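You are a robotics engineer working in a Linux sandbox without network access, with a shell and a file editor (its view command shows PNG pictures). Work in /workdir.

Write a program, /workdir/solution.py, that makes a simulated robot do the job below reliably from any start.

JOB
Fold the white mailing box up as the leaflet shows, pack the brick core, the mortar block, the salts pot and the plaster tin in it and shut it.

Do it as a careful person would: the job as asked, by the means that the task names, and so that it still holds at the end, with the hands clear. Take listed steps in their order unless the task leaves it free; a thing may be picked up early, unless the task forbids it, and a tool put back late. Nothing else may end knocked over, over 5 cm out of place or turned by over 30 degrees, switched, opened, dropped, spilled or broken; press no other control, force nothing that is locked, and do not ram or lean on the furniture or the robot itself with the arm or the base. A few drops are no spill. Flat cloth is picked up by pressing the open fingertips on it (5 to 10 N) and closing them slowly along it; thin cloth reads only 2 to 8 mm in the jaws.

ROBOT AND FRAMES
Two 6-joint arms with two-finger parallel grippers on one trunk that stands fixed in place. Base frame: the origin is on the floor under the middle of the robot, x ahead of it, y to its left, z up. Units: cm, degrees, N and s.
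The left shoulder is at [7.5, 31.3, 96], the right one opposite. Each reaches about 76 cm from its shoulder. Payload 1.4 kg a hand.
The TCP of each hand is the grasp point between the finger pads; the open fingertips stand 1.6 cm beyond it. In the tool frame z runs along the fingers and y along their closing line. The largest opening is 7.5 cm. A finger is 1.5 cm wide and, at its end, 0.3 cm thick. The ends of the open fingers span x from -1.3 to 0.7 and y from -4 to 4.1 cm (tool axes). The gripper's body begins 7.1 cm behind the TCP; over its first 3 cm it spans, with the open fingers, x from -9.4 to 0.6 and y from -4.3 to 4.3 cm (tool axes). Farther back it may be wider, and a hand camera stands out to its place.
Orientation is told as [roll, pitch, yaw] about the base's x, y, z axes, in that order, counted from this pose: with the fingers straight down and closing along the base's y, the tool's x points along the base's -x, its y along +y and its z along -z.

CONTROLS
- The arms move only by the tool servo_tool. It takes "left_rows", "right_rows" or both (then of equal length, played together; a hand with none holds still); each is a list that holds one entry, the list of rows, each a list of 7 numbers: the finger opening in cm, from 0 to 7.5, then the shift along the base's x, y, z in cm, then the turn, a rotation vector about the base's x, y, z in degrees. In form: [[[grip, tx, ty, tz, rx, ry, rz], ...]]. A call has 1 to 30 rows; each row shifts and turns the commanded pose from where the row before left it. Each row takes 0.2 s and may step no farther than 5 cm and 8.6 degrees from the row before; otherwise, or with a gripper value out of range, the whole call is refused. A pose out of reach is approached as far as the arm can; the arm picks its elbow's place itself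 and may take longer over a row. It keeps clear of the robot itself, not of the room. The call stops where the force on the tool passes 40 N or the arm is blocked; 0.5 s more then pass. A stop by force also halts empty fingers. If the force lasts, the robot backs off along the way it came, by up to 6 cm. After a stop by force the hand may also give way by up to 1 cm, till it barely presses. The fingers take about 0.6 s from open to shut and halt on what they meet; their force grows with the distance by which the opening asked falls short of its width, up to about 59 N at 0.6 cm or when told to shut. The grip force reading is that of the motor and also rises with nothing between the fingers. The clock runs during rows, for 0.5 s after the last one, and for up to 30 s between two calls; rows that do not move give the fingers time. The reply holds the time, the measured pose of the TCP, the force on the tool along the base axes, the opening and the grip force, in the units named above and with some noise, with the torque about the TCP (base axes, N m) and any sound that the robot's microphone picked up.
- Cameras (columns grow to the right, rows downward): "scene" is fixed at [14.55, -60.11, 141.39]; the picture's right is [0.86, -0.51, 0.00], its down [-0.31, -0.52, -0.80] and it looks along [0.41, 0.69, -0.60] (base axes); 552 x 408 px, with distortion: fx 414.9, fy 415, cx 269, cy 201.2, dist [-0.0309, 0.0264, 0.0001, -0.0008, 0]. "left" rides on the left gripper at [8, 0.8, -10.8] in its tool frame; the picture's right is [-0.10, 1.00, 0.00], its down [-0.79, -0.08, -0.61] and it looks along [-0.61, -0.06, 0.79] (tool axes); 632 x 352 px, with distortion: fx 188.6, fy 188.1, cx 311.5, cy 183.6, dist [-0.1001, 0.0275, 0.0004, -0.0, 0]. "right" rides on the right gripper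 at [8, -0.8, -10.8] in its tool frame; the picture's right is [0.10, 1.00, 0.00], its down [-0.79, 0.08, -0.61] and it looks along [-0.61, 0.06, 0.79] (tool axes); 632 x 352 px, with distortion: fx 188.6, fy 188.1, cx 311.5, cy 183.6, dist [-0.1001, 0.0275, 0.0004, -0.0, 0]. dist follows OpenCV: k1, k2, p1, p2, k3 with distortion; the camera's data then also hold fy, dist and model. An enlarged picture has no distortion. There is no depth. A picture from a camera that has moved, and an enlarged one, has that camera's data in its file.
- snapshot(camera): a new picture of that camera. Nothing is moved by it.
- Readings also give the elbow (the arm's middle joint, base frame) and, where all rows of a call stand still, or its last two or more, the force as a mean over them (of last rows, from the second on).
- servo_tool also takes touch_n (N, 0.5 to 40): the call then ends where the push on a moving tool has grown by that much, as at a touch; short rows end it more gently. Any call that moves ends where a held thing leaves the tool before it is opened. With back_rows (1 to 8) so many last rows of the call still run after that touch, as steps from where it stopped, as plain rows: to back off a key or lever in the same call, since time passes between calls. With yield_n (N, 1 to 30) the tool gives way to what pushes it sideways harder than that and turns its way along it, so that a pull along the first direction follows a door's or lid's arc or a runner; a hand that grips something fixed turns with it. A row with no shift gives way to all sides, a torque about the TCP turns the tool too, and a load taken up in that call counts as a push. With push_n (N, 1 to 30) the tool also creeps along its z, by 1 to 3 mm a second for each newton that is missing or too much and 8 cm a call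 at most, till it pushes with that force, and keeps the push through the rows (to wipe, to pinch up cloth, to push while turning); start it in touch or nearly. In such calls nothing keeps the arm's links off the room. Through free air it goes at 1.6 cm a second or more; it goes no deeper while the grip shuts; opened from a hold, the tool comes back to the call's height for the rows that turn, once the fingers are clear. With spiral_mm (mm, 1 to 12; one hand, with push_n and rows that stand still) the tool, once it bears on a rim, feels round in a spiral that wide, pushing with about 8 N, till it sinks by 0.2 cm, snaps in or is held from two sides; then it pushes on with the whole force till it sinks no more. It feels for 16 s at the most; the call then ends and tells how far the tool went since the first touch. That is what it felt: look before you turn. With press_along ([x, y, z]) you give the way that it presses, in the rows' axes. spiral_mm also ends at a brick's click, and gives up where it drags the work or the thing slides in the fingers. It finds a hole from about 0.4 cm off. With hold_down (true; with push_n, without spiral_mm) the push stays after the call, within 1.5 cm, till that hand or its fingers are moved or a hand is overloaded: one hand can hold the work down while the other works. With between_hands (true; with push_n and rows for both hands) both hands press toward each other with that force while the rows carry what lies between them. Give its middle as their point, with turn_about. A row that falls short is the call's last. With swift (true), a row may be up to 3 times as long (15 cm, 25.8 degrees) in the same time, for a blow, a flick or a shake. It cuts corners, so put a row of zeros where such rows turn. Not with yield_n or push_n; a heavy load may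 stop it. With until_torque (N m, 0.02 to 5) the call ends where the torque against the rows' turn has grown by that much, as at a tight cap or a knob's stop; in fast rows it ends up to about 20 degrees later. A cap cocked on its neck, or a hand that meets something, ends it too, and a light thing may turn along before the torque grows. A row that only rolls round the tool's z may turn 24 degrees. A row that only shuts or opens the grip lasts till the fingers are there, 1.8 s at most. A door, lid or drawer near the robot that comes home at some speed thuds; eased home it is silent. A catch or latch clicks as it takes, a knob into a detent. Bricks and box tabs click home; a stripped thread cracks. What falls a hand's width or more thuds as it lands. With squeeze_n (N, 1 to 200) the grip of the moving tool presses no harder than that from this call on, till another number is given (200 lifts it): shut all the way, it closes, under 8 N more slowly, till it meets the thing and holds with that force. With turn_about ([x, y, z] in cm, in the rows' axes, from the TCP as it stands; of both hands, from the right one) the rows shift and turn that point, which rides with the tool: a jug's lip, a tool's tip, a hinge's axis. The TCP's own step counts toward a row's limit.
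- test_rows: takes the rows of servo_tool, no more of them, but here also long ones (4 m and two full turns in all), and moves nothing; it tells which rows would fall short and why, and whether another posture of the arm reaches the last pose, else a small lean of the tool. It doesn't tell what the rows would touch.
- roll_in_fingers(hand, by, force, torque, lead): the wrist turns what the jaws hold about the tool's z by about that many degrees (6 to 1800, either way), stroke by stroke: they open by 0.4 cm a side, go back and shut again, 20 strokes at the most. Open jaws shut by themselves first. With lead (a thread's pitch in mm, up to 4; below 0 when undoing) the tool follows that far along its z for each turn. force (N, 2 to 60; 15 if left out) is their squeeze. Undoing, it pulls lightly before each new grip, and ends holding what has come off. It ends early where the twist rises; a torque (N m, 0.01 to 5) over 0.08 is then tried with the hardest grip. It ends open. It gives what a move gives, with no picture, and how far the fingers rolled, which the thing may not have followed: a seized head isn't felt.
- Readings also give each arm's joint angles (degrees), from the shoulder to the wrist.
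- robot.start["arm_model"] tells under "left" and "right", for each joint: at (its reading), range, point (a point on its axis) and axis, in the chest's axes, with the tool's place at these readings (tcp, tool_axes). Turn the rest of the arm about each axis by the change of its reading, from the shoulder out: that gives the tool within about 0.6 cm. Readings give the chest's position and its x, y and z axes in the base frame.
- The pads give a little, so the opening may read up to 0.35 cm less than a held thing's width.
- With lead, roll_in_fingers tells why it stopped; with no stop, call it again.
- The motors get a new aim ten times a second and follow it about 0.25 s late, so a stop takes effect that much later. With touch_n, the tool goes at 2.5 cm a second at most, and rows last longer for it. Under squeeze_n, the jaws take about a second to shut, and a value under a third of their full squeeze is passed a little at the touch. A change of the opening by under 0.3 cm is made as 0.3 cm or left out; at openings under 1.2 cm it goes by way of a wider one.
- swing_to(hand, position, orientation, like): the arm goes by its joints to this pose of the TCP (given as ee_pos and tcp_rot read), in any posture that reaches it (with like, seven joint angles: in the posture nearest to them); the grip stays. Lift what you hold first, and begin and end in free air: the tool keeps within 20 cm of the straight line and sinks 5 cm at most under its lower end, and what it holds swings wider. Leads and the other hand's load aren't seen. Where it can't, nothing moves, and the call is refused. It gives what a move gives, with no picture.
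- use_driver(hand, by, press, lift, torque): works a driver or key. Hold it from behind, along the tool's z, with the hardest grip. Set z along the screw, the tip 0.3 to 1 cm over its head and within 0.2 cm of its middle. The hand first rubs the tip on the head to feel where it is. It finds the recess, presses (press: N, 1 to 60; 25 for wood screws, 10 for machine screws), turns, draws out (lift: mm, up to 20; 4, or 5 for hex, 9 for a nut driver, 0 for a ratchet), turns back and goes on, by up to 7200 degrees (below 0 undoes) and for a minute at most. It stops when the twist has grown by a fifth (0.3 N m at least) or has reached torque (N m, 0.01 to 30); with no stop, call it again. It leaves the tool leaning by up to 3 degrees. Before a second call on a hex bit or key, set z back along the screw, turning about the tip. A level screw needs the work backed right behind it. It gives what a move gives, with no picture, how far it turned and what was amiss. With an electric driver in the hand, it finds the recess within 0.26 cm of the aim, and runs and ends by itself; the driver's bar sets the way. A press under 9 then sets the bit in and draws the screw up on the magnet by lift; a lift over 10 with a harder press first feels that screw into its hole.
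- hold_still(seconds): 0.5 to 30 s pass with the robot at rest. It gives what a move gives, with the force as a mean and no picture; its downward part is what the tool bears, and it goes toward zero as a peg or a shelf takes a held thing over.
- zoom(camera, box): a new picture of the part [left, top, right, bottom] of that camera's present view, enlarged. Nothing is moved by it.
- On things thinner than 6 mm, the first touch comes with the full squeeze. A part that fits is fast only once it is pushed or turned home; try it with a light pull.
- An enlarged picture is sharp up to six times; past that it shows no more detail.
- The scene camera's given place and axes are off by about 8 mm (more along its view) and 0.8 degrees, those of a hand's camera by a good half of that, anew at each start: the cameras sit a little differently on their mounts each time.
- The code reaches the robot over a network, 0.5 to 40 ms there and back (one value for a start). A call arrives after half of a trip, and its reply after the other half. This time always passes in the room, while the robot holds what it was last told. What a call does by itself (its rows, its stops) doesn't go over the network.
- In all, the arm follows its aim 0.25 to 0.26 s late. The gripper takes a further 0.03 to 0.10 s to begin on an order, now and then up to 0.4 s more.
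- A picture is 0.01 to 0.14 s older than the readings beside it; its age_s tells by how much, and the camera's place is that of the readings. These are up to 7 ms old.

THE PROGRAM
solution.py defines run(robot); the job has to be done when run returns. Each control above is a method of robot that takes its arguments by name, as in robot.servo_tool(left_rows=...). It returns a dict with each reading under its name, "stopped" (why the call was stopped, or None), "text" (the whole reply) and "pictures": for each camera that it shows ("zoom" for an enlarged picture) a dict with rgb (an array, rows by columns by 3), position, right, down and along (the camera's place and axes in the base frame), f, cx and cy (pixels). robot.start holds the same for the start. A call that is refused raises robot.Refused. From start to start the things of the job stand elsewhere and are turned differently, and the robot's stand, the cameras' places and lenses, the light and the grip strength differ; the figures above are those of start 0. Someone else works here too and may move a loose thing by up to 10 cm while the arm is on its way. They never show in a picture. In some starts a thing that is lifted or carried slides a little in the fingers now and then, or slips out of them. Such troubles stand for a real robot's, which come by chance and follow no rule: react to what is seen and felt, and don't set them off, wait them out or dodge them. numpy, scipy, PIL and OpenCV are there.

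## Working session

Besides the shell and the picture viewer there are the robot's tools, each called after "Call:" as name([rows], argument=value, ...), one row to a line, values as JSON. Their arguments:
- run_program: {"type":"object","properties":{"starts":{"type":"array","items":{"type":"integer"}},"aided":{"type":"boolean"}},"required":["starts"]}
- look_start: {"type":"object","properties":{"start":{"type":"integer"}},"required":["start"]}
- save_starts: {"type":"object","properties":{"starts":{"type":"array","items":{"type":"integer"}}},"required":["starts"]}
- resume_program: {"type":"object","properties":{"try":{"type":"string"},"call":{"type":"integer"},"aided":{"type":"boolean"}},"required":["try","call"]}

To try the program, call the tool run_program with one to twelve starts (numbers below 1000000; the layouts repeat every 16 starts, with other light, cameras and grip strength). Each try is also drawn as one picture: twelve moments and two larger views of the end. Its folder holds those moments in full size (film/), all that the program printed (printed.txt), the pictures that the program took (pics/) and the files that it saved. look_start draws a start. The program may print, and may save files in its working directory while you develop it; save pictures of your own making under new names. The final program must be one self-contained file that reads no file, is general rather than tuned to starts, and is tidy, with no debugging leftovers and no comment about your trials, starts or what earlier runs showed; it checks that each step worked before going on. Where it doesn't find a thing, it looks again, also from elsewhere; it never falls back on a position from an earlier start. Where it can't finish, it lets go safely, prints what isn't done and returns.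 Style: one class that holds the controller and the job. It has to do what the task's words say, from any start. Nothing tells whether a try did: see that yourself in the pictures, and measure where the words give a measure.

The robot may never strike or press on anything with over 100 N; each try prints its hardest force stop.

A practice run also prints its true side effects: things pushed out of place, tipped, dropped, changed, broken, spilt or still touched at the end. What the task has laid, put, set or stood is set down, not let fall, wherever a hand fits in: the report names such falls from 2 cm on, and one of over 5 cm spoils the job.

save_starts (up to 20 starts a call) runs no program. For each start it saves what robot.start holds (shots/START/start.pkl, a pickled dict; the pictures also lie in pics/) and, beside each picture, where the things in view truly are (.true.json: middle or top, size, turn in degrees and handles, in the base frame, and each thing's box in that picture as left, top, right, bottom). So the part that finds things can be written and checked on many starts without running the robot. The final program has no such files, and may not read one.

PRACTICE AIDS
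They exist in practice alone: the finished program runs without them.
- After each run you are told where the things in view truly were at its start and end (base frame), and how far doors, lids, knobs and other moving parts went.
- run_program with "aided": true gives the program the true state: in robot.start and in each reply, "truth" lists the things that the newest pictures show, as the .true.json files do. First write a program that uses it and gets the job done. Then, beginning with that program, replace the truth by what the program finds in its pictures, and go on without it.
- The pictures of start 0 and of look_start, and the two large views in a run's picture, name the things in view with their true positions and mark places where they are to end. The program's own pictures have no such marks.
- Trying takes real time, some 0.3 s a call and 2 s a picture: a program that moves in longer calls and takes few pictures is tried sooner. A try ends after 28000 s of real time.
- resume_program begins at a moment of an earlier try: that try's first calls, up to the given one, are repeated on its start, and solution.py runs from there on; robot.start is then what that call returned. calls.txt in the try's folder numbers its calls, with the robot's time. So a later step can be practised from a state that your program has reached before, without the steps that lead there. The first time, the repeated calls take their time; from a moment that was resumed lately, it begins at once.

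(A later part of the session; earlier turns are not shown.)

```bash
cd /workdir && wc -l src/*.py && cat src/a_head.py
```

```text
  346 src/a_head.py
  388 src/b_ctrl.py
  149 src/c_see.py
  343 src/d_ways.py
  378 src/e_job.py
  133 src/z_dev.py
 1737 total
"""Folds the white mailing box, packs the four samples in it and shuts it.

One model holds the flat-pack box (a tree of hinged panels) and the errors of
both arms and all cameras. It is fitted to the card's outline in the pictures
after every step. Each step is a family of hand paths, from which a search
picks the one that keeps farthest from all limits and obstacles.

Units are cm, degrees and N. On the flat card, u runs across the side walls
and v towards the lid.
"""
import re
from collections import namedtuple

import cv2
import numpy as np
from scipy.ndimage import map_coordinates
from scipy.spatial.transform import Rotation

HANDS = ("left", "right")
OTHER = {"left": "right", "right": "left"}
X, Y, UP = np.eye(3)
NONE = np.zeros(3)
TABLE = 74.0


# ---------------------------------------------------------------- geometry

def vec(*parts):
    return np.stack(np.broadcast_arrays(*parts), -1).astype(float)


def times(amount, direction):
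    return np.asarray(amount, float)[..., None] * direction


def dot(a, b):
    return np.einsum("...i,...i->...", a, b)


def length(v):
    return np.sqrt(dot(v, v))


def unit(v):
    return v / (length(v)[..., None] + 1e-12)


def sin(angle):
    return np.sin(np.radians(angle))


def cos(angle):
    return np.cos(np.radians(angle))


def atan(y, x):
    return np.degrees(np.arctan2(y, x))


def turn(axis, angle=1.0):
    """Rotation matrices for the rotation vectors axis * angle."""
    w = np.radians(times(angle, np.asarray(axis, float)))
    return Rotation.from_rotvec(w.reshape(-1, 3)).as_matrix().reshape(w.shape + (3,))


def rotvec(R):
    w = Rotation.from_matrix(R.reshape(-1, 3, 3)).as_rotvec()
    return np.degrees(w).reshape(R.shape[:-1])


def apply(R, v):
    return np.einsum("...ij,...j->...i", R, v)


def inverse(R):
    return np.swapaxes(R, -1, -2)


def axes(x, y, z):
    return np.stack(np.broadcast_arrays(x, y, z), -1)


# ---------------------------------------------------------------- the arms

DOWN = np.diag([-1.0, 1.0, -1.0])
MOUNT = {"left": np.array([6.0, 30.0, 96.0]), "right": np.array([6.0, -30.0, 96.0])}
SHOULDER, UPPER, FORE, CRANK, WRIST, HAND, OFFSET = 2.0, 26.4, 25.23, 13.77, 7.37, 16.65, 4.4
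LOWEST = np.array([-148.0, -88.0, 27.0, -88.0, -88.0, -118.0])
HIGHEST = np.array([148.0, 118.0, 175.0, 88.0, 88.0, 118.0])
SERVO_GIVE = np.degrees(0.01 / np.array([80, 80, 80, 10, 10, 10]))  # degrees per N cm
LINK_GIVE = np.array([0, 0.0007, 0.0014, 0.004, 0.0055, 0])
FRICTION = np.array([0.3, 0.78, 0.55, 0.45, 0.5, 0.4])  # how far a joint trails its aim
TIP = 1.6
OPEN = 7.5


def arm_links(hand, q):
    """Origins and axes of upper arm, forearm, wrist and tool, and the joints' points and axes."""
    swing, lift, elbow, pitch, yaw, roll = np.moveaxis(q, -1, 0)
    out = vec(cos(swing), sin(swing), 0)
    side = np.cross(UP, out)
    upper, fore, wrist, across = (
        times(sin(a), out) + times(cos(a), UP)
        for a in (lift, lift + elbow - CRANK, lift + elbow + pitch, lift + elbow + pitch - 90))
    at_shoulder = MOUNT[hand] + SHOULDER * out
    at_elbow = at_shoulder + UPPER * upper
    at_wrist = at_elbow + FORE * fore
    at_hand = at_wrist + WRIST * wrist
    z = times(cos(yaw), wrist) + times(sin(yaw), side)
    x = times(-cos(roll), across) + times(sin(roll), np.cross(across, z))
    origins = np.stack([at_shoulder, at_elbow, at_wrist, at_hand + HAND * z + OFFSET * x], -2)
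    frames = [axes(a, side, np.cross(a, side)) for a in (upper, fore, wrist)]
    frames = np.stack(frames + [axes(x, np.cross(z, x), z)], -3)
    points = np.stack([MOUNT[hand] + 0 * out, at_shoulder, at_elbow, at_wrist, at_hand, at_hand], -2)
    return origins, frames, points, np.stack([UP + 0 * out, side, side, side, across, z], -2)


def tool_pose(hand, q):
    origins, frames = arm_links(hand, q)[:2]
    return origins[..., 3, :], frames[..., 3, :, :]


def arm_joints(hand, p, R):
    """Joint angles for a tool pose. Beyond reach, the elbow angle runs past straight."""
    x, z = R[..., 0], R[..., 2]
    at_hand = p - HAND * z - OFFSET * x - MOUNT[hand]
    swing = atan(at_hand[..., 1], at_hand[..., 0])
    out = vec(cos(swing), sin(swing), 0)
    lean = atan(dot(z, out), -z[..., 2])
    yaw = np.degrees(np.arcsin(np.clip(dot(z, np.cross(UP, out)), -1, 1)))
    across = times(cos(lean), out) + times(sin(lean), UP)
    roll = atan(dot(x, np.cross(across, z)), -dot(x, across))
    ahead = dot(at_hand, out) - SHOULDER - WRIST * sin(lean)
    above = at_hand[..., 2] + WRIST * cos(lean)
    span = np.hypot(ahead, above)
    bend = np.degrees(np.arccos(np.clip((span ** 2 - UPPER ** 2 - FORE ** 2) / (2 * UPPER * FORE), -1, 1)))
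    lift = atan(ahead, above) - atan(FORE * sin(bend), UPPER + FORE * cos(bend))
    elbow = bend + CRANK - 3 * np.maximum(span - UPPER - FORE, 0)
    return vec(swing, lift, elbow, 180 - lean - lift - elbow, yaw, roll)


def joint_load(hand, q, force):
    """Joint torques with which the fingertips push with this force."""
    origins, frames, points, hinges = arm_links(hand, q)
    tip = origins[..., 3, :] + TIP * frames[..., 3, :, 2]
    return dot(np.cross(hinges, tip[..., None, :] - points), force[..., None, :])


def own_weight(hand, q):
    """Torques that the arm's weight puts on its joints 2 to 5, in about N m."""
    origins, _, points, hinges = arm_links(hand, q)
    ends = np.concatenate([points[..., 1:5, :], origins[..., 3:, :]], -2)
    centres = (ends[..., :-1, :] + ends[..., 1:, :]) / 2
    masses = np.triu(np.tile([0.14, 0.1, 0.08, 0.07], (4, 1)))
    levers = masses @ centres - masses.sum(1)[:, None] * points[..., 1:5, :]
    return dot(np.cross(levers, -UP), hinges[..., 1:5, :])


def trunk_room(points):
    """How far points are from the robot's platform and trunk."""
    x, y, z = np.moveaxis(points, -1, 0)
    beyond = np.array([[x - 16.1, np.maximum(z - 88, 79.5 - z)], [x - 9, np.abs(y) - 9]])
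    return (np.hypot(*np.maximum(beyond, 0).swapaxes(0, 1)) + np.minimum(beyond.max(1), 0)).min(0)


def arm_balls():
    """Balls that fill the arm: link, x, y, z, radius and the way that they move as the jaws open."""
    rods = [(0, (6, 0, 0), (26, 0, 0), 4.6, 4), (1, (1, 0, 6), (26, 0, -1), 3.7, 7),
            (2, (1.7, 0, -2.3), (7.2, 0, 6.6), 3.5, 3), (2, (0, -1.8, 0.4), (0, 1.8, 0.4), 3.4, 2),
            (3, (-4.4, 0, -17), (-4.4, 0, -11), 3.0, 3), (3, (4, 0, -11.5), (9.3, 0, -11.9), 1.9, 3)]
    rods += [(3, (x, -4.8, -8.2), (x, 4.8, -8.2), 1.5, 5) for x in (-8.2, -4.4, -0.6)]
    balls = [(link, *at, r, 0) for link, a, b, r, n in rods for at in np.linspace(a, b, n)]
    slices = [(-5.8, -8.4, 1.2, 4), (-4, -5.4, 0.9, 4), (-2.6, -4.0, 0.62, 4), (-1.4, -3.0, 0.42, 4),
              (-0.3, -2.1, 0.28, 3), (0.6, -1.35, 0.2, 3), (1.45, -0.5, 0.15, 2)]
    balls += [(3, x, jaw * r, z, r, jaw) for z, heel, r, n in slices
              for x in np.linspace(0.65 - r, heel, n) for jaw in (1, -1)]
    return np.array(balls)


BALLS = arm_balls()
LINK, RADIUS = BALLS[:, 0].astype(int), BALLS[:, 4]
FROM_TIP = np.where(LINK == 3, np.minimum(TIP - BALLS[:, 3], 14), 14)
CAMERA_BALLS = (LINK == 3) & (BALLS[:, 1] > 3)
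BULK = (RADIUS > 0.8) | (FROM_TIP < 0.5)

# A pose of one hand, the force that it is to push with, its speed in cm a
# row, the state of the box with the panels that the fingers may touch, a
# direction in which it doesn't matter where the fingertips come to lie, and
# whether the pose stays where it is if the box is moved.
Way = namedtuple("Way", "p R gap force step box touch loose fixed", defaults=(0.0, NONE, 3.0, None, (), NONE, False))
MOST_LAG = 9.3  # a hand that trails its command by more counts as blocked
FIRM = 32.0  # a force reading that keeps well under the one at which the robot stops


# ---------------------------------------------------------------- the box

HALF = 0.14  # of the card's thickness
Panel = namedtuple("Panel", "parent hinge outward outline")


def box_panels():
    def whole(half):
        return half + [(-u, v) for u, v in half[::-1]]

    panels = {
        "base": Panel(None, (0, 0), (0, 1), whole([(10.15, -7.67), (10.15, 7.67)])),
        "front": Panel("base", (0, -7.67), (0, -1), whole([(10.25, -13.15), (10.25, -7.67)])),
        "top": Panel("front", (0, -13.15), (0, -1), whole([(9.83, -13.78), (9.85, -13.15)])),
        "inner": Panel("top", (0, -13.78), (0, -1), whole(
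            [(3.85, -19.1), (4.1, -19.4), (7.1, -19.4), (7.35, -19.1), (9.55, -19.1), (9.83, -13.78)])),
        "back": Panel("base", (0, 7.67), (0, 1), whole([(10.15, 7.67), (10.15, 13.17)])),
        "lid": Panel("back", (0, 13.17), (0, 1), whole([(9.77, 13.17), (9.77, 27.46)])),
        "flap": Panel("lid", (0, 27.46), (0, 1), whole([(9.2, 27.46), (8.05, 32.25)])),
    }
    for tag, s in (("+", 1), ("-", -1)):
        wall = [(10.15, -7.4), (15.62, -7.4), (15.62, 7.3), (10.15, 7.3)]
        ear = [(10.5, 7.3), (15.41, 7.3), (15.41, 11.3), (14.42, 13.3), (10.5, 13.3)]
        wing = [(9.77, 13.8), (10.6, 14), (11.5, 14.55), (12.5, 15.65), (13.5, 17.15),
                (14.35, 18.95), (14.35, 25.05), (9.77, 26.85)]
        panels["side" + tag] = Panel("base", (10.15 * s, 0), (s, 0), [(u * s, v) for u, v in wall])
        panels["wing" + tag] = Panel("lid", (9.77 * s, 22), (s, 0), [(u * s, v) for u, v in wing])
        for end, t in (("front", -1), ("back", 1)):
            panels[end + " ear" + tag] = Panel("side" + tag, (12.95 * s, 7.3 * t), (0, t),
                                               [(u * s, v * t) for u, v in ear])
    return panels


PANELS = box_panels()
NAMES = list(PANELS)
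CARD = range(len(NAMES))
# The state of the box: x, y, z, two small tilts, its heading and then each crease's angle.
CREASE = {name: 6 + k for k, name in enumerate(NAMES)}


def box_frames(box):
    """Axes and origin of each panel: they map a point of the flat card into the room."""
    placed = {None: (turn(UP, box[5]) @ turn([box[3], box[4], 0]), box[:3])}
    for name, panel in PANELS.items():
        R, origin = placed[panel.parent]
        hinge = np.array([*panel.hinge, 0])
        fold = turn(np.cross([*panel.outward, 0], UP), box[CREASE[name]])
        placed[name] = R @ fold, origin + R @ (hinge - fold @ hinge)
    return np.array([placed[n][0] for n in NAMES]), np.array([placed[n][1] for n in NAMES])


def card_tables():
    """Points along all panel edges, a map of the flat card, and which crease moves which panel."""
    points, outward, owner = [], [], []
    chart = np.full((600, 400), -1, np.int16)
    for k in CARD:
        corners = np.array(PANELS[NAMES[k]].outline)
        cv2.fillPoly(chart, [np.int32(np.round((corners + (20, 24)) * 10))], k)
        for a, b in zip(corners, np.roll(corners, -1, 0)):
            normal = unit(np.cross([*(b - a), 0], UP))
            normal *= np.sign(normal[:2] @ (a + b - 2 * corners.mean(0)))
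            count = int(length(b - a) / 0.45)
            for i in range(count):
                points.append([*(a + (b - a) * (i + 0.5) / count), 0])
                outward.append(normal)
                owner.append(k)
    moves = np.eye(len(NAMES), dtype=bool)
    for k, name in enumerate(NAMES):
        if PANELS[name].parent:
            moves[k] |= moves[NAMES.index(PANELS[name].parent)]
    return np.array(points), np.array(outward), np.array(owner), chart, moves


EDGE_POINTS, EDGE_OUTWARD, EDGE_OWNER, CHART, MOVES = card_tables()
BOUNDS = {k: (np.array([*np.min(PANELS[NAMES[k]].outline, 0), -HALF]),
              np.array([*np.max(PANELS[NAMES[k]].outline, 0), HALF])) for k in CARD}

# The samples' widths and heights, and places for them on the box's floor.
SIZES = {"brick core": (4.4, 2.9), "mortar block": (4.0, 2.8), "salts pot": (4.4, 3.0), "plaster tin": (5.2, 2.6)}
SPOTS = np.array([(-5.8, 3.0), (-2.2, -1.8), (2.2, 3.0), (5.8, -1.8)])

# The estimated state. Of an arm: joint offsets, its mount, the sag of its links, its camera's mount.
ARM = {"left": slice(0, 22), "right": slice(22, 44)}
SCENE, BOX = slice(44, 50), slice(50, 56 + len(NAMES))
ARM_MEAN = [0] * 10 + [-0.6, 0] + [0.06, 0.2, 0.6, 0.9] + [0] * 6
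ARM_SPREAD = [2.5] * 6 + [0.5] * 6 + [0.15, 0.25, 0.6, 0.6] + [0.35] * 3 + [0.5] * 3


# ---------------------------------------------------------------- cameras

CELL = 0.5
FLOOR_PLAN = vec(*np.mgrid[10:95:CELL, -70:70:CELL], TABLE)  # the part of the table that is searched


def project(picture, position, R, points):
    """Pixels of points for a camera at this pose. Points far off its axis get a pixel outside."""
    local = (points - position) @ R
    ahead = local[..., 2] > 0.42 * length(local)
    depth = np.where(ahead, local[..., 2], 1e3)
    x, y = local[..., 0] / depth, local[..., 1] / depth
    k1, k2, p1, p2, k3 = picture.get("dist", np.zeros(5))
    r2 = x * x + y * y
    scale = 1 + r2 * (k1 + r2 * (k2 + r2 * k3))
    column = picture["cx"] + picture["f"] * (x * scale + 2 * p1 * x * y + p2 * (r2 + 2 * x * x))
    row = picture["cy"] + picture.get("fy", picture["f"]) * (y * scale + p1 * (r2 + 2 * y * y) + 2 * p2 * x * y)
    return np.where(ahead[..., None], vec(column, row), -1e4)


def sample(image, pixels):
    return map_coordinates(image, [pixels[..., 1], pixels[..., 0]], order=1, cval=np.nan)


def stated_pose(picture):
    R = axes(picture["right"], picture["down"], picture["along"])
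    return np.asarray(picture["position"], float), Rotation.from_matrix(R).as_matrix()


def cast(frames, eye, rays):
    """The panel that each ray meets first (-1 for none) and how far away."""
    met, nearest = np.full(rays.shape[:-1], -1), np.full(rays.shape[:-1], np.inf)
    for k in CARD:
        start, along = (eye - frames[1][k]) @ frames[0][k], rays @ frames[0][k]
        far = -start[2] / (along[..., 2] + 1e-12)
        at = np.clip(np.round((start[:2] + times(far, along[..., :2]) + (20, 24)) * 10), 0, (399, 599)).astype(int)
        hit = (CHART[at[..., 1], at[..., 0]] == k) & (far > 0) & (far < nearest)
        met[hit], nearest[hit] = k, far[hit]
    return met, nearest


def unease(slack):
    """Below 1 while there is room to spare, and rising steeply when there is none."""
    short = np.minimum(slack, 0)
    return np.exp(-np.maximum(slack, 0)) - short + short ** 2 / 2


def slid(box, shift, angle):
    """The rotation and the offset that take points along as the box is shifted and turned on the table."""
    R = turn(UP, angle)
    return R, box[:3] + shift - apply(R, box[:3])


# A way to do a step: its cost, its hands with their families and settings, and how the box is slid first.
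Plan = namedtuple("Plan", "cost roles settings slide")


class Setback(Exception):
    """A step went wrong in a way that a new look and a new try may mend."""


class Unfinished(Exception):
    """The job can't be finished."""
```

```bash
cd /workdir && cat src/b_ctrl.py
```

```text
class BoxPacker:
    """Moves the arms, keeps track of the box and does the job."""

    def __init__(self, robot):
        self.robot = robot
        self.reading = robot.start
        self.random = np.random.default_rng(0)
        self.state = np.zeros(BOX.stop)
        self.state[:44] = ARM_MEAN * 2
        self.state[BOX][:3] = 45, 0, TABLE + HALF
        self.spread = np.diag(np.square(ARM_SPREAD * 2 + [0.8] * 6 + [0.01] * (6 + len(NAMES))))
        self.aim, self.lead, self.now, self.camera_mount = {}, {}, {}, {}
        self.retreat = {hand: [] for hand in HANDS}
        self.held = {hand: None for hand in HANDS}
        self.places, self.headings, self.packed = {}, {}, {}
        self.to_leaflet = np.full(FLOOR_PLAN.shape[:2], 50.0)
        self.nearest, self.load = 0.0, None
        self.clicks = 0
        self.elbow_room, self.tried, self.shunned = 0.0, [], []
        for hand in HANDS:
            p, R = self.read_pose(hand)
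            eye, view = stated_pose(robot.start["pictures"][hand])
            self.camera_mount[hand] = R.T @ (eye - p), R.T @ view
            self.take_up(hand, p, R)

    # ------------------------------------------------------------ arm model

    def read_pose(self, hand):
        R = Rotation.from_euler("xyz", self.reading[hand + "_tcp_rot"], degrees=True).as_matrix()
        return np.array(self.reading[hand + "_ee_pos"], float), R @ DOWN

    def read_joints(self, hand):
        return arm_joints(hand, *self.read_pose(hand))

    def joint_error(self, hand, q, errors):
        sag = np.zeros(np.broadcast_shapes(q.shape, errors[..., :6].shape))
        sag[..., 1:5] = errors[..., 12:16] * own_weight(hand, q)
        return errors[..., :6] + sag

    def true_links(self, hand, q, errors=None):
        """Where the links really are when the joints read q."""
        errors = self.state[ARM[hand]] if errors is None else errors
        origins, frames = arm_links(hand, q + self.joint_error(hand, q, errors))[:2]
        tilt = turn(errors[..., None, 9:12])
        return apply(tilt, origins - MOUNT[hand]) + MOUNT[hand] + errors[..., None, 6:9], tilt @ frames

    def true_pose(self, hand, q=None, errors=None):
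        origins, frames = self.true_links(hand, self.read_joints(hand) if q is None else q, errors)
        return origins[..., 3, :], frames[..., 3, :, :]

    def joints_for(self, hand, p, R, force=NONE):
        """The readings at which the tool truly has this pose, and the aim that adds the force."""
        errors = self.state[ARM[hand]]
        untilt = turn(-errors[9:12])
        q = arm_joints(hand, apply(untilt, p - errors[6:9] - MOUNT[hand]) + MOUNT[hand], untilt @ R)
        load = joint_load(hand, q, force)
        q = q - self.joint_error(hand, q - errors[:6], errors) + LINK_GIVE * load
        return q, q + SERVO_GIVE * load

    @staticmethod
    def balls(links, gap, which=slice(None)):
        origins, frames = links[:2]
        local = BALLS[which, 1:4] + times(times(gap, BALLS[which, 5] / 2), Y)
        return origins[..., LINK[which], :] + apply(frames[..., LINK[which], :, :], local)

    # ------------------------------------------------------------ moving

    def take_up(self, hand, p, R):
        """Start counting from this commanded pose."""
        self.aim[hand] = p, R
        self.lead[hand] = np.zeros(6)
        gap = min(self.reading[hand + "_finger_gap"], OPEN)
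        self.now[hand] = Way(*self.true_pose(hand, arm_joints(hand, p, R)), gap)
        self.retreat[hand] = []

    def play_rows(self, aims, **options):
        """Play (joint aim, opening) rows for one or both hands. Tells what went wrong, if anything."""
        rows, poses = {hand: [] for hand in aims}, {hand: [self.aim[hand]] for hand in aims}
        for i in range(max(map(len, aims.values()))):
            steps = {}
            for hand, wanted in aims.items():
                q, gap = wanted[min(i, len(wanted) - 1)]
                (p0, R0), (p1, R1) = poses[hand][-1], tool_pose(hand, q)
                steps[hand] = float(np.clip(gap, 0, OPEN)), p1 - p0, rotvec(R1 @ R0.T)
            parts = int(max(max(length(d) / 4.95, length(w) / 8.55) for _, d, w in steps.values())) + 1
            for hand, (gap, d, w) in steps.items():
                p, R = poses[hand][-1]
                rows[hand] += [[gap, *(d / parts).tolist(), *(w / parts).tolist()]] * parts
                poses[hand] += [(p + t * d, turn(w, t) @ R) for t in np.arange(1, parts + 1) / parts]
        for first in range(0, len(rows[hand]), 30):
            self.reading = self.robot.servo_tool(
                **{hand + "_rows": [each[first:first + 30]] for hand, each in rows.items()}, **options)
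            self.clicks += self.reading["text"].count("click")
            if self.reading["stopped"]:
                self.aim = {hand: self.read_pose(hand) for hand in HANDS}
                return self.reading["stopped"]
            short = re.search(r"\(row (\d+): ([^;)]*)", self.reading["text"])
            last = first + (int(short[1]) if short else 30)
            self.aim.update({hand: each[min(last, len(each) - 1)] for hand, each in poses.items()})
            if short:
                return short[2]
        return None

    def send(self, aims, **options):
        meant = {hand: [(arm_joints(hand, *self.aim[hand]), self.now[hand].gap)] for hand in HANDS}
        trouble = self.play_rows(aims, **options)
        if trouble and "left the tool" in trouble and not any(self.held.values()):
            trouble = self.play_rows({**meant, **{hand: rows[-1:] for hand, rows in aims.items()}}, **options)
        if trouble:
            self.elbow_room += 0.8 * ("other arm" in trouble)
            self.recover()
            raise Setback(trouble)

    def recover(self):
        """After a stop the commanded poses are in doubt: stop pushing, let go, rise clear and set them anew."""
        self.held = {hand: name if name in SIZES and self.holds(hand) else None for hand, name in self.held.items()}
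        gaps = {hand: 0 if self.held[hand] else np.clip(self.reading[hand + "_finger_gap"], 2.5, OPEN) for hand in HANDS}
        self.play_rows({hand: [(self.read_joints(hand), gaps[hand])] * 3 for hand in HANDS})
        for hand in sorted(HANDS, key=lambda hand: -self.read_pose(hand)[0][2]):
            p, R = self.read_pose(hand)
            back = unit(UP - R[:, 2]) * np.clip(TABLE + 16 - p[2], 0, 8)
            self.play_rows({hand: [(arm_joints(hand, p + t * back, R), gaps[hand]) for t in (0.25, 0.5, 0.75, 1)]})
            p, R = self.read_pose(hand)
            try:
                angles = Rotation.from_matrix(R @ DOWN).as_euler("xyz", degrees=True)
                self.reading = self.robot.swing_to(hand=hand, position=p.tolist(), orientation=angles.tolist(),
                                                   like=list(self.reading[hand + "_joint angles"]))
                self.take_up(hand, p, R)
            except self.robot.Refused:
                self.take_up(hand, *self.aim[hand])
            self.now[hand] = self.now[hand]._replace(gap=gaps[hand])

    def holds(self, hand):
        return self.reading[hand + "_finger_gap"] > 2

    def with_lead(self, hand, q, aim, gaps):
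        """Rows whose aims run ahead of the joints by what friction holds them back."""
        rows = []
        for change, target, gap in zip(np.diff(q, axis=0), aim[1:], gaps[1:]):
            self.lead[hand] = np.clip(self.lead[hand] + 3 * change, -FRICTION, FRICTION)
            rows.append((target + self.lead[hand], gap))
        return rows

    def follow(self, paths, **options):
        """Take each hand through its ways on straight lines."""
        aims = {}
        for hand, ways in paths.items():
            dense = [self.now[hand]]
            for b in ways:
                a = dense[-1]
                w = rotvec(b.R @ a.R.T)
                count = int(max(length(b.p - a.p) / b.step, length(w) / min(2.5 * b.step + 1.5, 7),
                                length(b.force - a.force) / 3, abs(b.gap - a.gap) / (1.2 * b.step))) + 1
                dense += [Way(a.p + t * (b.p - a.p), turn(w, t) @ a.R, a.gap + t * (b.gap - a.gap),
                              a.force + t * (b.force - a.force)) for t in np.arange(1, count + 1) / count]
            p, R, gaps, force = (np.array([way[i] for way in dense]) for i in range(4))
            aims[hand] = self.with_lead(hand, *self.joints_for(hand, p, R, force), gaps)
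            self.now[hand] = ways[-1]
        self.send(aims, **options)

    def miss(self, hand):
        """How far the fingertips are from where they were sent."""
        way, q = self.now[hand], self.read_joints(hand)
        p, R = self.true_pose(hand, q - LINK_GIVE * joint_load(hand, q, way.force))
        return p + TIP * R[:, 2] - way.p - TIP * way.R[:, 2]

    def felt(self, hand):
        """The force with which the fingertips push, from how far the joints trail their aims."""
        q = self.read_joints(hand)
        trail = (arm_joints(hand, *self.aim[hand]) - self.lead[hand] - q) / FRICTION
        per_newton = joint_load(hand, q, np.eye(3)) * SERVO_GIVE / FRICTION
        return np.linalg.lstsq(per_newton.T, trail, rcond=None)[0]

    def bearable(self, hand, way):
        """The way with as much of its force as the hand can give from where it is."""
        shares = np.linspace(1, 0.3, 15)
        aims = self.joints_for(hand, way.p, way.R, times(shares, way.force))[1]
        lag = length(tool_pose(hand, aims)[0] - self.read_pose(hand)[0])
        return way._replace(force=way.force * shares[np.argmin(np.maximum(lag, MOST_LAG))])

    def settle(self, hand, tolerance=0.12):
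        """In free air, nudge the joints that friction has left short."""
        way = self.now[hand]
        q = self.joints_for(hand, way.p, way.R)[0]
        for _ in range(4):
            if length(self.miss(hand)) < tolerance:
                return
            reading = self.read_joints(hand)
            error, strain = q - reading, arm_joints(hand, *self.aim[hand]) - reading
            push = np.sign(error) * np.clip(strain * np.sign(error), 0.8 * FRICTION, 1.8 * FRICTION)
            self.lead[hand] = np.where(np.abs(error) > 0.06, push, 0.5 * strain)
            self.send({hand: [(q + self.lead[hand], way.gap)] * 2})

    def travel(self, hand, way):
        """Go to a pose in free air, by the joints and round whatever is in the way."""
        start = self.joints_for(hand, self.now[hand].p, self.now[hand].R)[0]
        goal = self.joints_for(hand, way.p, way.R)[0]
        gaps = self.now[hand].gap, way.gap
        t = np.linspace(0, 1, 20)

        def route(bends, t):
            bulges = np.stack([np.sin(np.pi * t) ** 0.8 * (1 - t), np.sin(np.pi * t) ** 0.8 * t], -1)
            return start + times(t, goal - start) + 2 * np.nan_to_num(bulges) @ bends

        def cost(a):
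            bends = np.stack(list(a.values()), -1).reshape(-1, 2, 6)
            q = route(bends, t)
            strain, balls = self.strain(hand, q, q, np.interp(t, (0, 1), gaps), [way._replace(box=None, touch=())])
            excess = sum(np.maximum(part - np.interp(t, (0, 0.2, 0.8, 1), (part[0, 0], 0, 0, part[0, -1])), 0)
                         for part in (strain, self.crowding(balls, self.present_balls(OTHER[hand]))))
            return excess.max(1) + 0.002 * length(bends).sum(1)

        ranges = {(i, j): (-r, r) for i in range(2) for j, r in enumerate((25, 35, 35, 40, 40, 30))}
        best = {name: np.zeros(1) for name in ranges}
        if cost(best)[0] > 0.45:
            shrunk = self.random.normal(size=(150, 12)) * np.linspace(0, 15, 150)[:, None]
            worst, best = self.search(cost, ranges, 150, seeds=shrunk)
            if worst > 1.6:
                raise Setback("no free way for the %s hand" % hand)
        bends = np.reshape(list(best.values()), (2, 6))
        fine = np.linspace(0, 1, 60)
        p, R = tool_pose(hand, route(bends, fine))
        rows = np.maximum(length(np.diff(p, axis=0)) / 4.2, length(rotvec(R[1:] @ inverse(R[:-1]))) / 7.5)
        done = np.append(0, np.cumsum(rows + 1e-6))
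        count = int(done[-1]) + 1
        marks = np.append(np.arange(count) / count, 1 - np.array([0.45, 0.15, 0]) / count) * done[-1]
        t = np.interp(marks, done, fine)
        q = route(bends, t)
        self.now[hand] = way
        self.send({hand: self.with_lead(hand, q, q, np.interp(t, (0, 1), gaps))})

    # ------------------------------------------------------------ planning

    @property
    def box(self):
        return self.state[BOX]

    def folded(self, **angles):
        """The state of the box with some creases at other angles."""
        box = self.box.copy()
        for name, angle in angles.items():
            box[CREASE[name]] = angle
        return box

    def present_balls(self, hand):
        way = self.now[hand]
        q, aim = self.joints_for(hand, way.p, way.R, way.force)
        return np.stack([self.balls(links, way.gap, BULK)
                         for links in (self.true_links(hand, q), arm_links(hand, aim))])[:, None, None]

    def crowding(self, a, b):
        """How close the arms come, truly and as the controller sees them."""
        a, b = a.astype(np.float32), b.astype(np.float32)
        square = dot(a, a)[..., :, None] + dot(b, b)[..., None, :] - 2 * a @ inverse(b)
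        radius = RADIUS[BULK].astype(np.float32)
        gap = (np.sqrt(np.abs(square)) - radius - radius[:, None]).min((0, -2, -1)) - self.elbow_room
        return unease((gap - 1.2) / 1.2) + 3 * np.clip(1.6 - gap, 0, 2)

    def samples(self):
        """The middle of each sample whose place is known."""
        inside = {name: self.on_card("base", *spot) + 1.4 * UP for name, spot in self.packed.items()}
        return {**self.places, **inside}

    def leaflet_room(self, points):
        """How far points are from the leaflet, which leans back from its foot."""
        cells = np.clip((points[..., :2] - FLOOR_PLAN[0, 0, :2]) / CELL, 0, np.subtract(FLOOR_PLAN.shape[:2], 1))
        cells = cells.round().astype(int)
        height = points[..., 2] - TABLE
        return np.maximum(self.to_leaflet[cells[..., 0], cells[..., 1]] + 0.2 * height, height - 30)

    def strain(self, hand, q, aim, gap, ways, slide=None):
        """For each candidate and way, how near the arm comes to its limits and to the things."""
        balls = self.balls(self.true_links(hand, q), gap)
        commanded = arm_links(hand, aim)
        aimed = self.balls(commanded, gap, BULK)
        radius = RADIUS + 2.8 * (FROM_TIP < 1) * (self.held[hand] in SIZES)
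        margin, scale = 0.15 + 0.05 * FROM_TIP, 0.25 + 0.05 * FROM_TIP
        z = balls[..., 2]
        play = np.minimum(np.minimum(aim, q) - LOWEST, HIGHEST - np.maximum(aim, q)).min(-1)
        total = unease(play / 4 - 0.3) + 4 * np.clip(1.5 - play, 0, 3)
        total += unease((MOST_LAG - length(commanded[0][..., 3, :] - tool_pose(hand, q)[0])) / 1.5)
        total += unease((trunk_room(aimed) - RADIUS[BULK]).min(-1) / 1.2 - 1)
        total += unease(((z - TABLE - RADIUS - margin) / scale)[..., FROM_TIP > 1.5].min(-1))
        total += unease(((self.leaflet_room(balls) - radius - margin) / scale).min(-1) - 0.5)
        for name, place in self.samples().items():
            beside = np.maximum(length(balls[..., :2] - place[:2]) - 2.6, 0)
            room = (np.hypot(beside, np.maximum(z - place[2] - 1.5, 0)) - radius - margin) / scale
            total += unease(room.min(-1)) * [name not in way.touch for way in ways]
        near = LINK > 0
        points = balls[..., near, :]
        if slide:
            points = (points - slide[1][:, None, None]) @ slide[0][:, None]
        for i, way in enumerate(ways):
            column = slice(None) if len(ways) == 1 else slice(i, i + 1)
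            R, origin = box_frames(self.box if way.box is None else way.box)
            slack = 9.0
            for k in CARD:
                low, high = BOUNDS[k]
                if R[k][2, 2] > 0.995 and origin[k][2] < TABLE + 1:
                    continue
                local = (points[:, column] - origin[k]) @ R[k]
                room = (length(local - np.clip(local, low, high)) - (radius + margin)[near]) / scale[near]
                if NAMES[k] in way.touch:
                    room = room[..., FROM_TIP[near] > 5 + (NAMES[k] in ("top", "inner", "front"))]
                slack = np.minimum(slack, room.min(-1))
            total[:, column] += unease(slack)
        return total, np.stack([balls[..., BULK, :], aimed])

    def judge(self, hand, ways, count, slide=None):
        p, R, gap, force = (np.stack([np.broadcast_to(way[i], (count,) + shape) for way in ways], 1)
                            for i, shape in enumerate([(3,), (3, 3), (), (3,)]))
        if slide:
            fixed = np.array([[way.fixed] for way in ways])
            turned, offset = np.where(fixed[..., None], np.eye(3), slide[0][:, None]), slide[1][:, None] * ~fixed
            p, R, force = apply(turned, p) + offset, turned @ R, apply(turned, force)
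        strain, balls = self.strain(hand, *self.joints_for(hand, p, R, force), gap, ways, slide)
        return strain.max(1), balls

    def card_strain(self, box, slide):
        """How near the card comes to the robot and the leaflet, and how far it would push the loose samples."""
        R, origin = (part[EDGE_OWNER[::4]] for part in box_frames(box))
        points = (apply(R, EDGE_POINTS[::4]) + origin) @ inverse(slide[0]) + slide[1][:, None]
        total = unease(2 * trunk_room(points).min(-1) - 2) + unease(2 * self.leaflet_room(points).min(-1))
        for place in self.places.values():
            total += 0.5 * unease(length(points - place).min(-1) - 2.6)
        return total

    def search(self, cost, ranges, count, rounds=5, seeds=()):
        """The cheapest setting of some parameters, by sampling ever closer round the best ones."""
        low, high = np.array(list(ranges.values()), float).T
        tried = self.random.uniform(low, high, (count, len(low)))
        tried[:len(seeds)] = np.reshape(seeds, (-1, len(low)))
        costs = cost(dict(zip(ranges, tried.T)))
        for i in range(rounds - 1):
            keep = np.argsort(costs)[:max(4, int(24 * 0.1 ** (i / (rounds - 2))))]
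            parents = tried[self.random.choice(keep, count)]
            scatter = (high - low) * 0.16 * 0.27 ** (i / (rounds - 2))
            fresh = np.clip(parents + self.random.normal(size=parents.shape) * scatter, low, high)
            tried = np.vstack([tried[keep], fresh])
            costs = np.append(costs[keep], cost(dict(zip(ranges, fresh.T))))
        return costs.min(), dict(zip(ranges, tried[costs.argmin()]))

    def choose(self, roles, may_slide=False, like=None, count=200):
        """The best plan for {hand: (build, ranges)}. build(settings) gives the ways and a dislike for them."""
        def own(settings, owner):
            return {name: value for (whose, name), value in settings.items() if whose == owner}

        def cost(settings):
            size = len(next(iter(settings.values())))
            total, balls, boxes, moving, slide = 0, [], [self.box], [], None
            if may_slide:
                a = own(settings, "box")
                shift = vec(a["x"], a["y"], 0)
                slide = slid(self.box, shift, a["turn"])
                total = dot(shift, shift) / 200 + (a["turn"] / 35) ** 2
                total = total + self.card_strain(self.box, slid(self.box, shift / 2, a["turn"] / 2))
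            for old in self.shunned:
                if set(old) <= set(ranges):
                    apart = np.mean([((settings[key] - old[key]) / (np.ptp(ranges[key]) + 1e-3)) ** 2 for key in old], 0)
                    total = total + 2 * np.exp(-apart / 0.03)
            for hand, (build, _) in roles.items():
                ways, dislike = build(own(settings, hand))
                if len(ways) > 18:
                    ways = ways[:4] + [ways[i] for i in np.linspace(5, len(ways) - 3, 13).round().astype(int)] + ways[-1:]
                still = len(ways) < 5 and len(balls) > 0
                swept = [ways[-1]._replace(box=box) for box in moving[2:-2:2]] if still else []
                strain, filled = self.judge(hand, ways + swept, size, slide)
                total = total + strain + dislike
                balls.append(filled[:, :, :len(ways)])
                moving = [way.box for way in ways if way.box is not None]
                boxes += moving[::-3]
            if len(balls) == 2:
                worker, helper = balls
                if not still:
                    total = total + self.crowding(worker, helper).max(1)
                else:
                    total = total + np.maximum(self.crowding(worker, helper[:, :, -1:]).max(1),
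                                               self.crowding(worker[:, :, -1:], helper).max(1))
            return total + np.max([self.card_strain(box, slide or slid(box, NONE, [0])) for box in boxes], 0)

        ranges = {(hand, name): span for hand, (_, spans) in roles.items() for name, span in spans.items()}
        if may_slide:
            ranges.update({("box", "x"): (max(self.nearest - self.box[0], -12), 12), ("box", "y"): (-14, 14),
                           ("box", "turn"): (-40, 40)})
        seeds = [[like.settings.get(hand, {}).get(name, 0) for hand, name in ranges]] if like else ()
        worst, best = self.search(cost, ranges, count, 9 if may_slide else 5, seeds)
        return Plan(worst, roles, {hand: own(best, hand) for hand in roles}, own(best, "box"))
```

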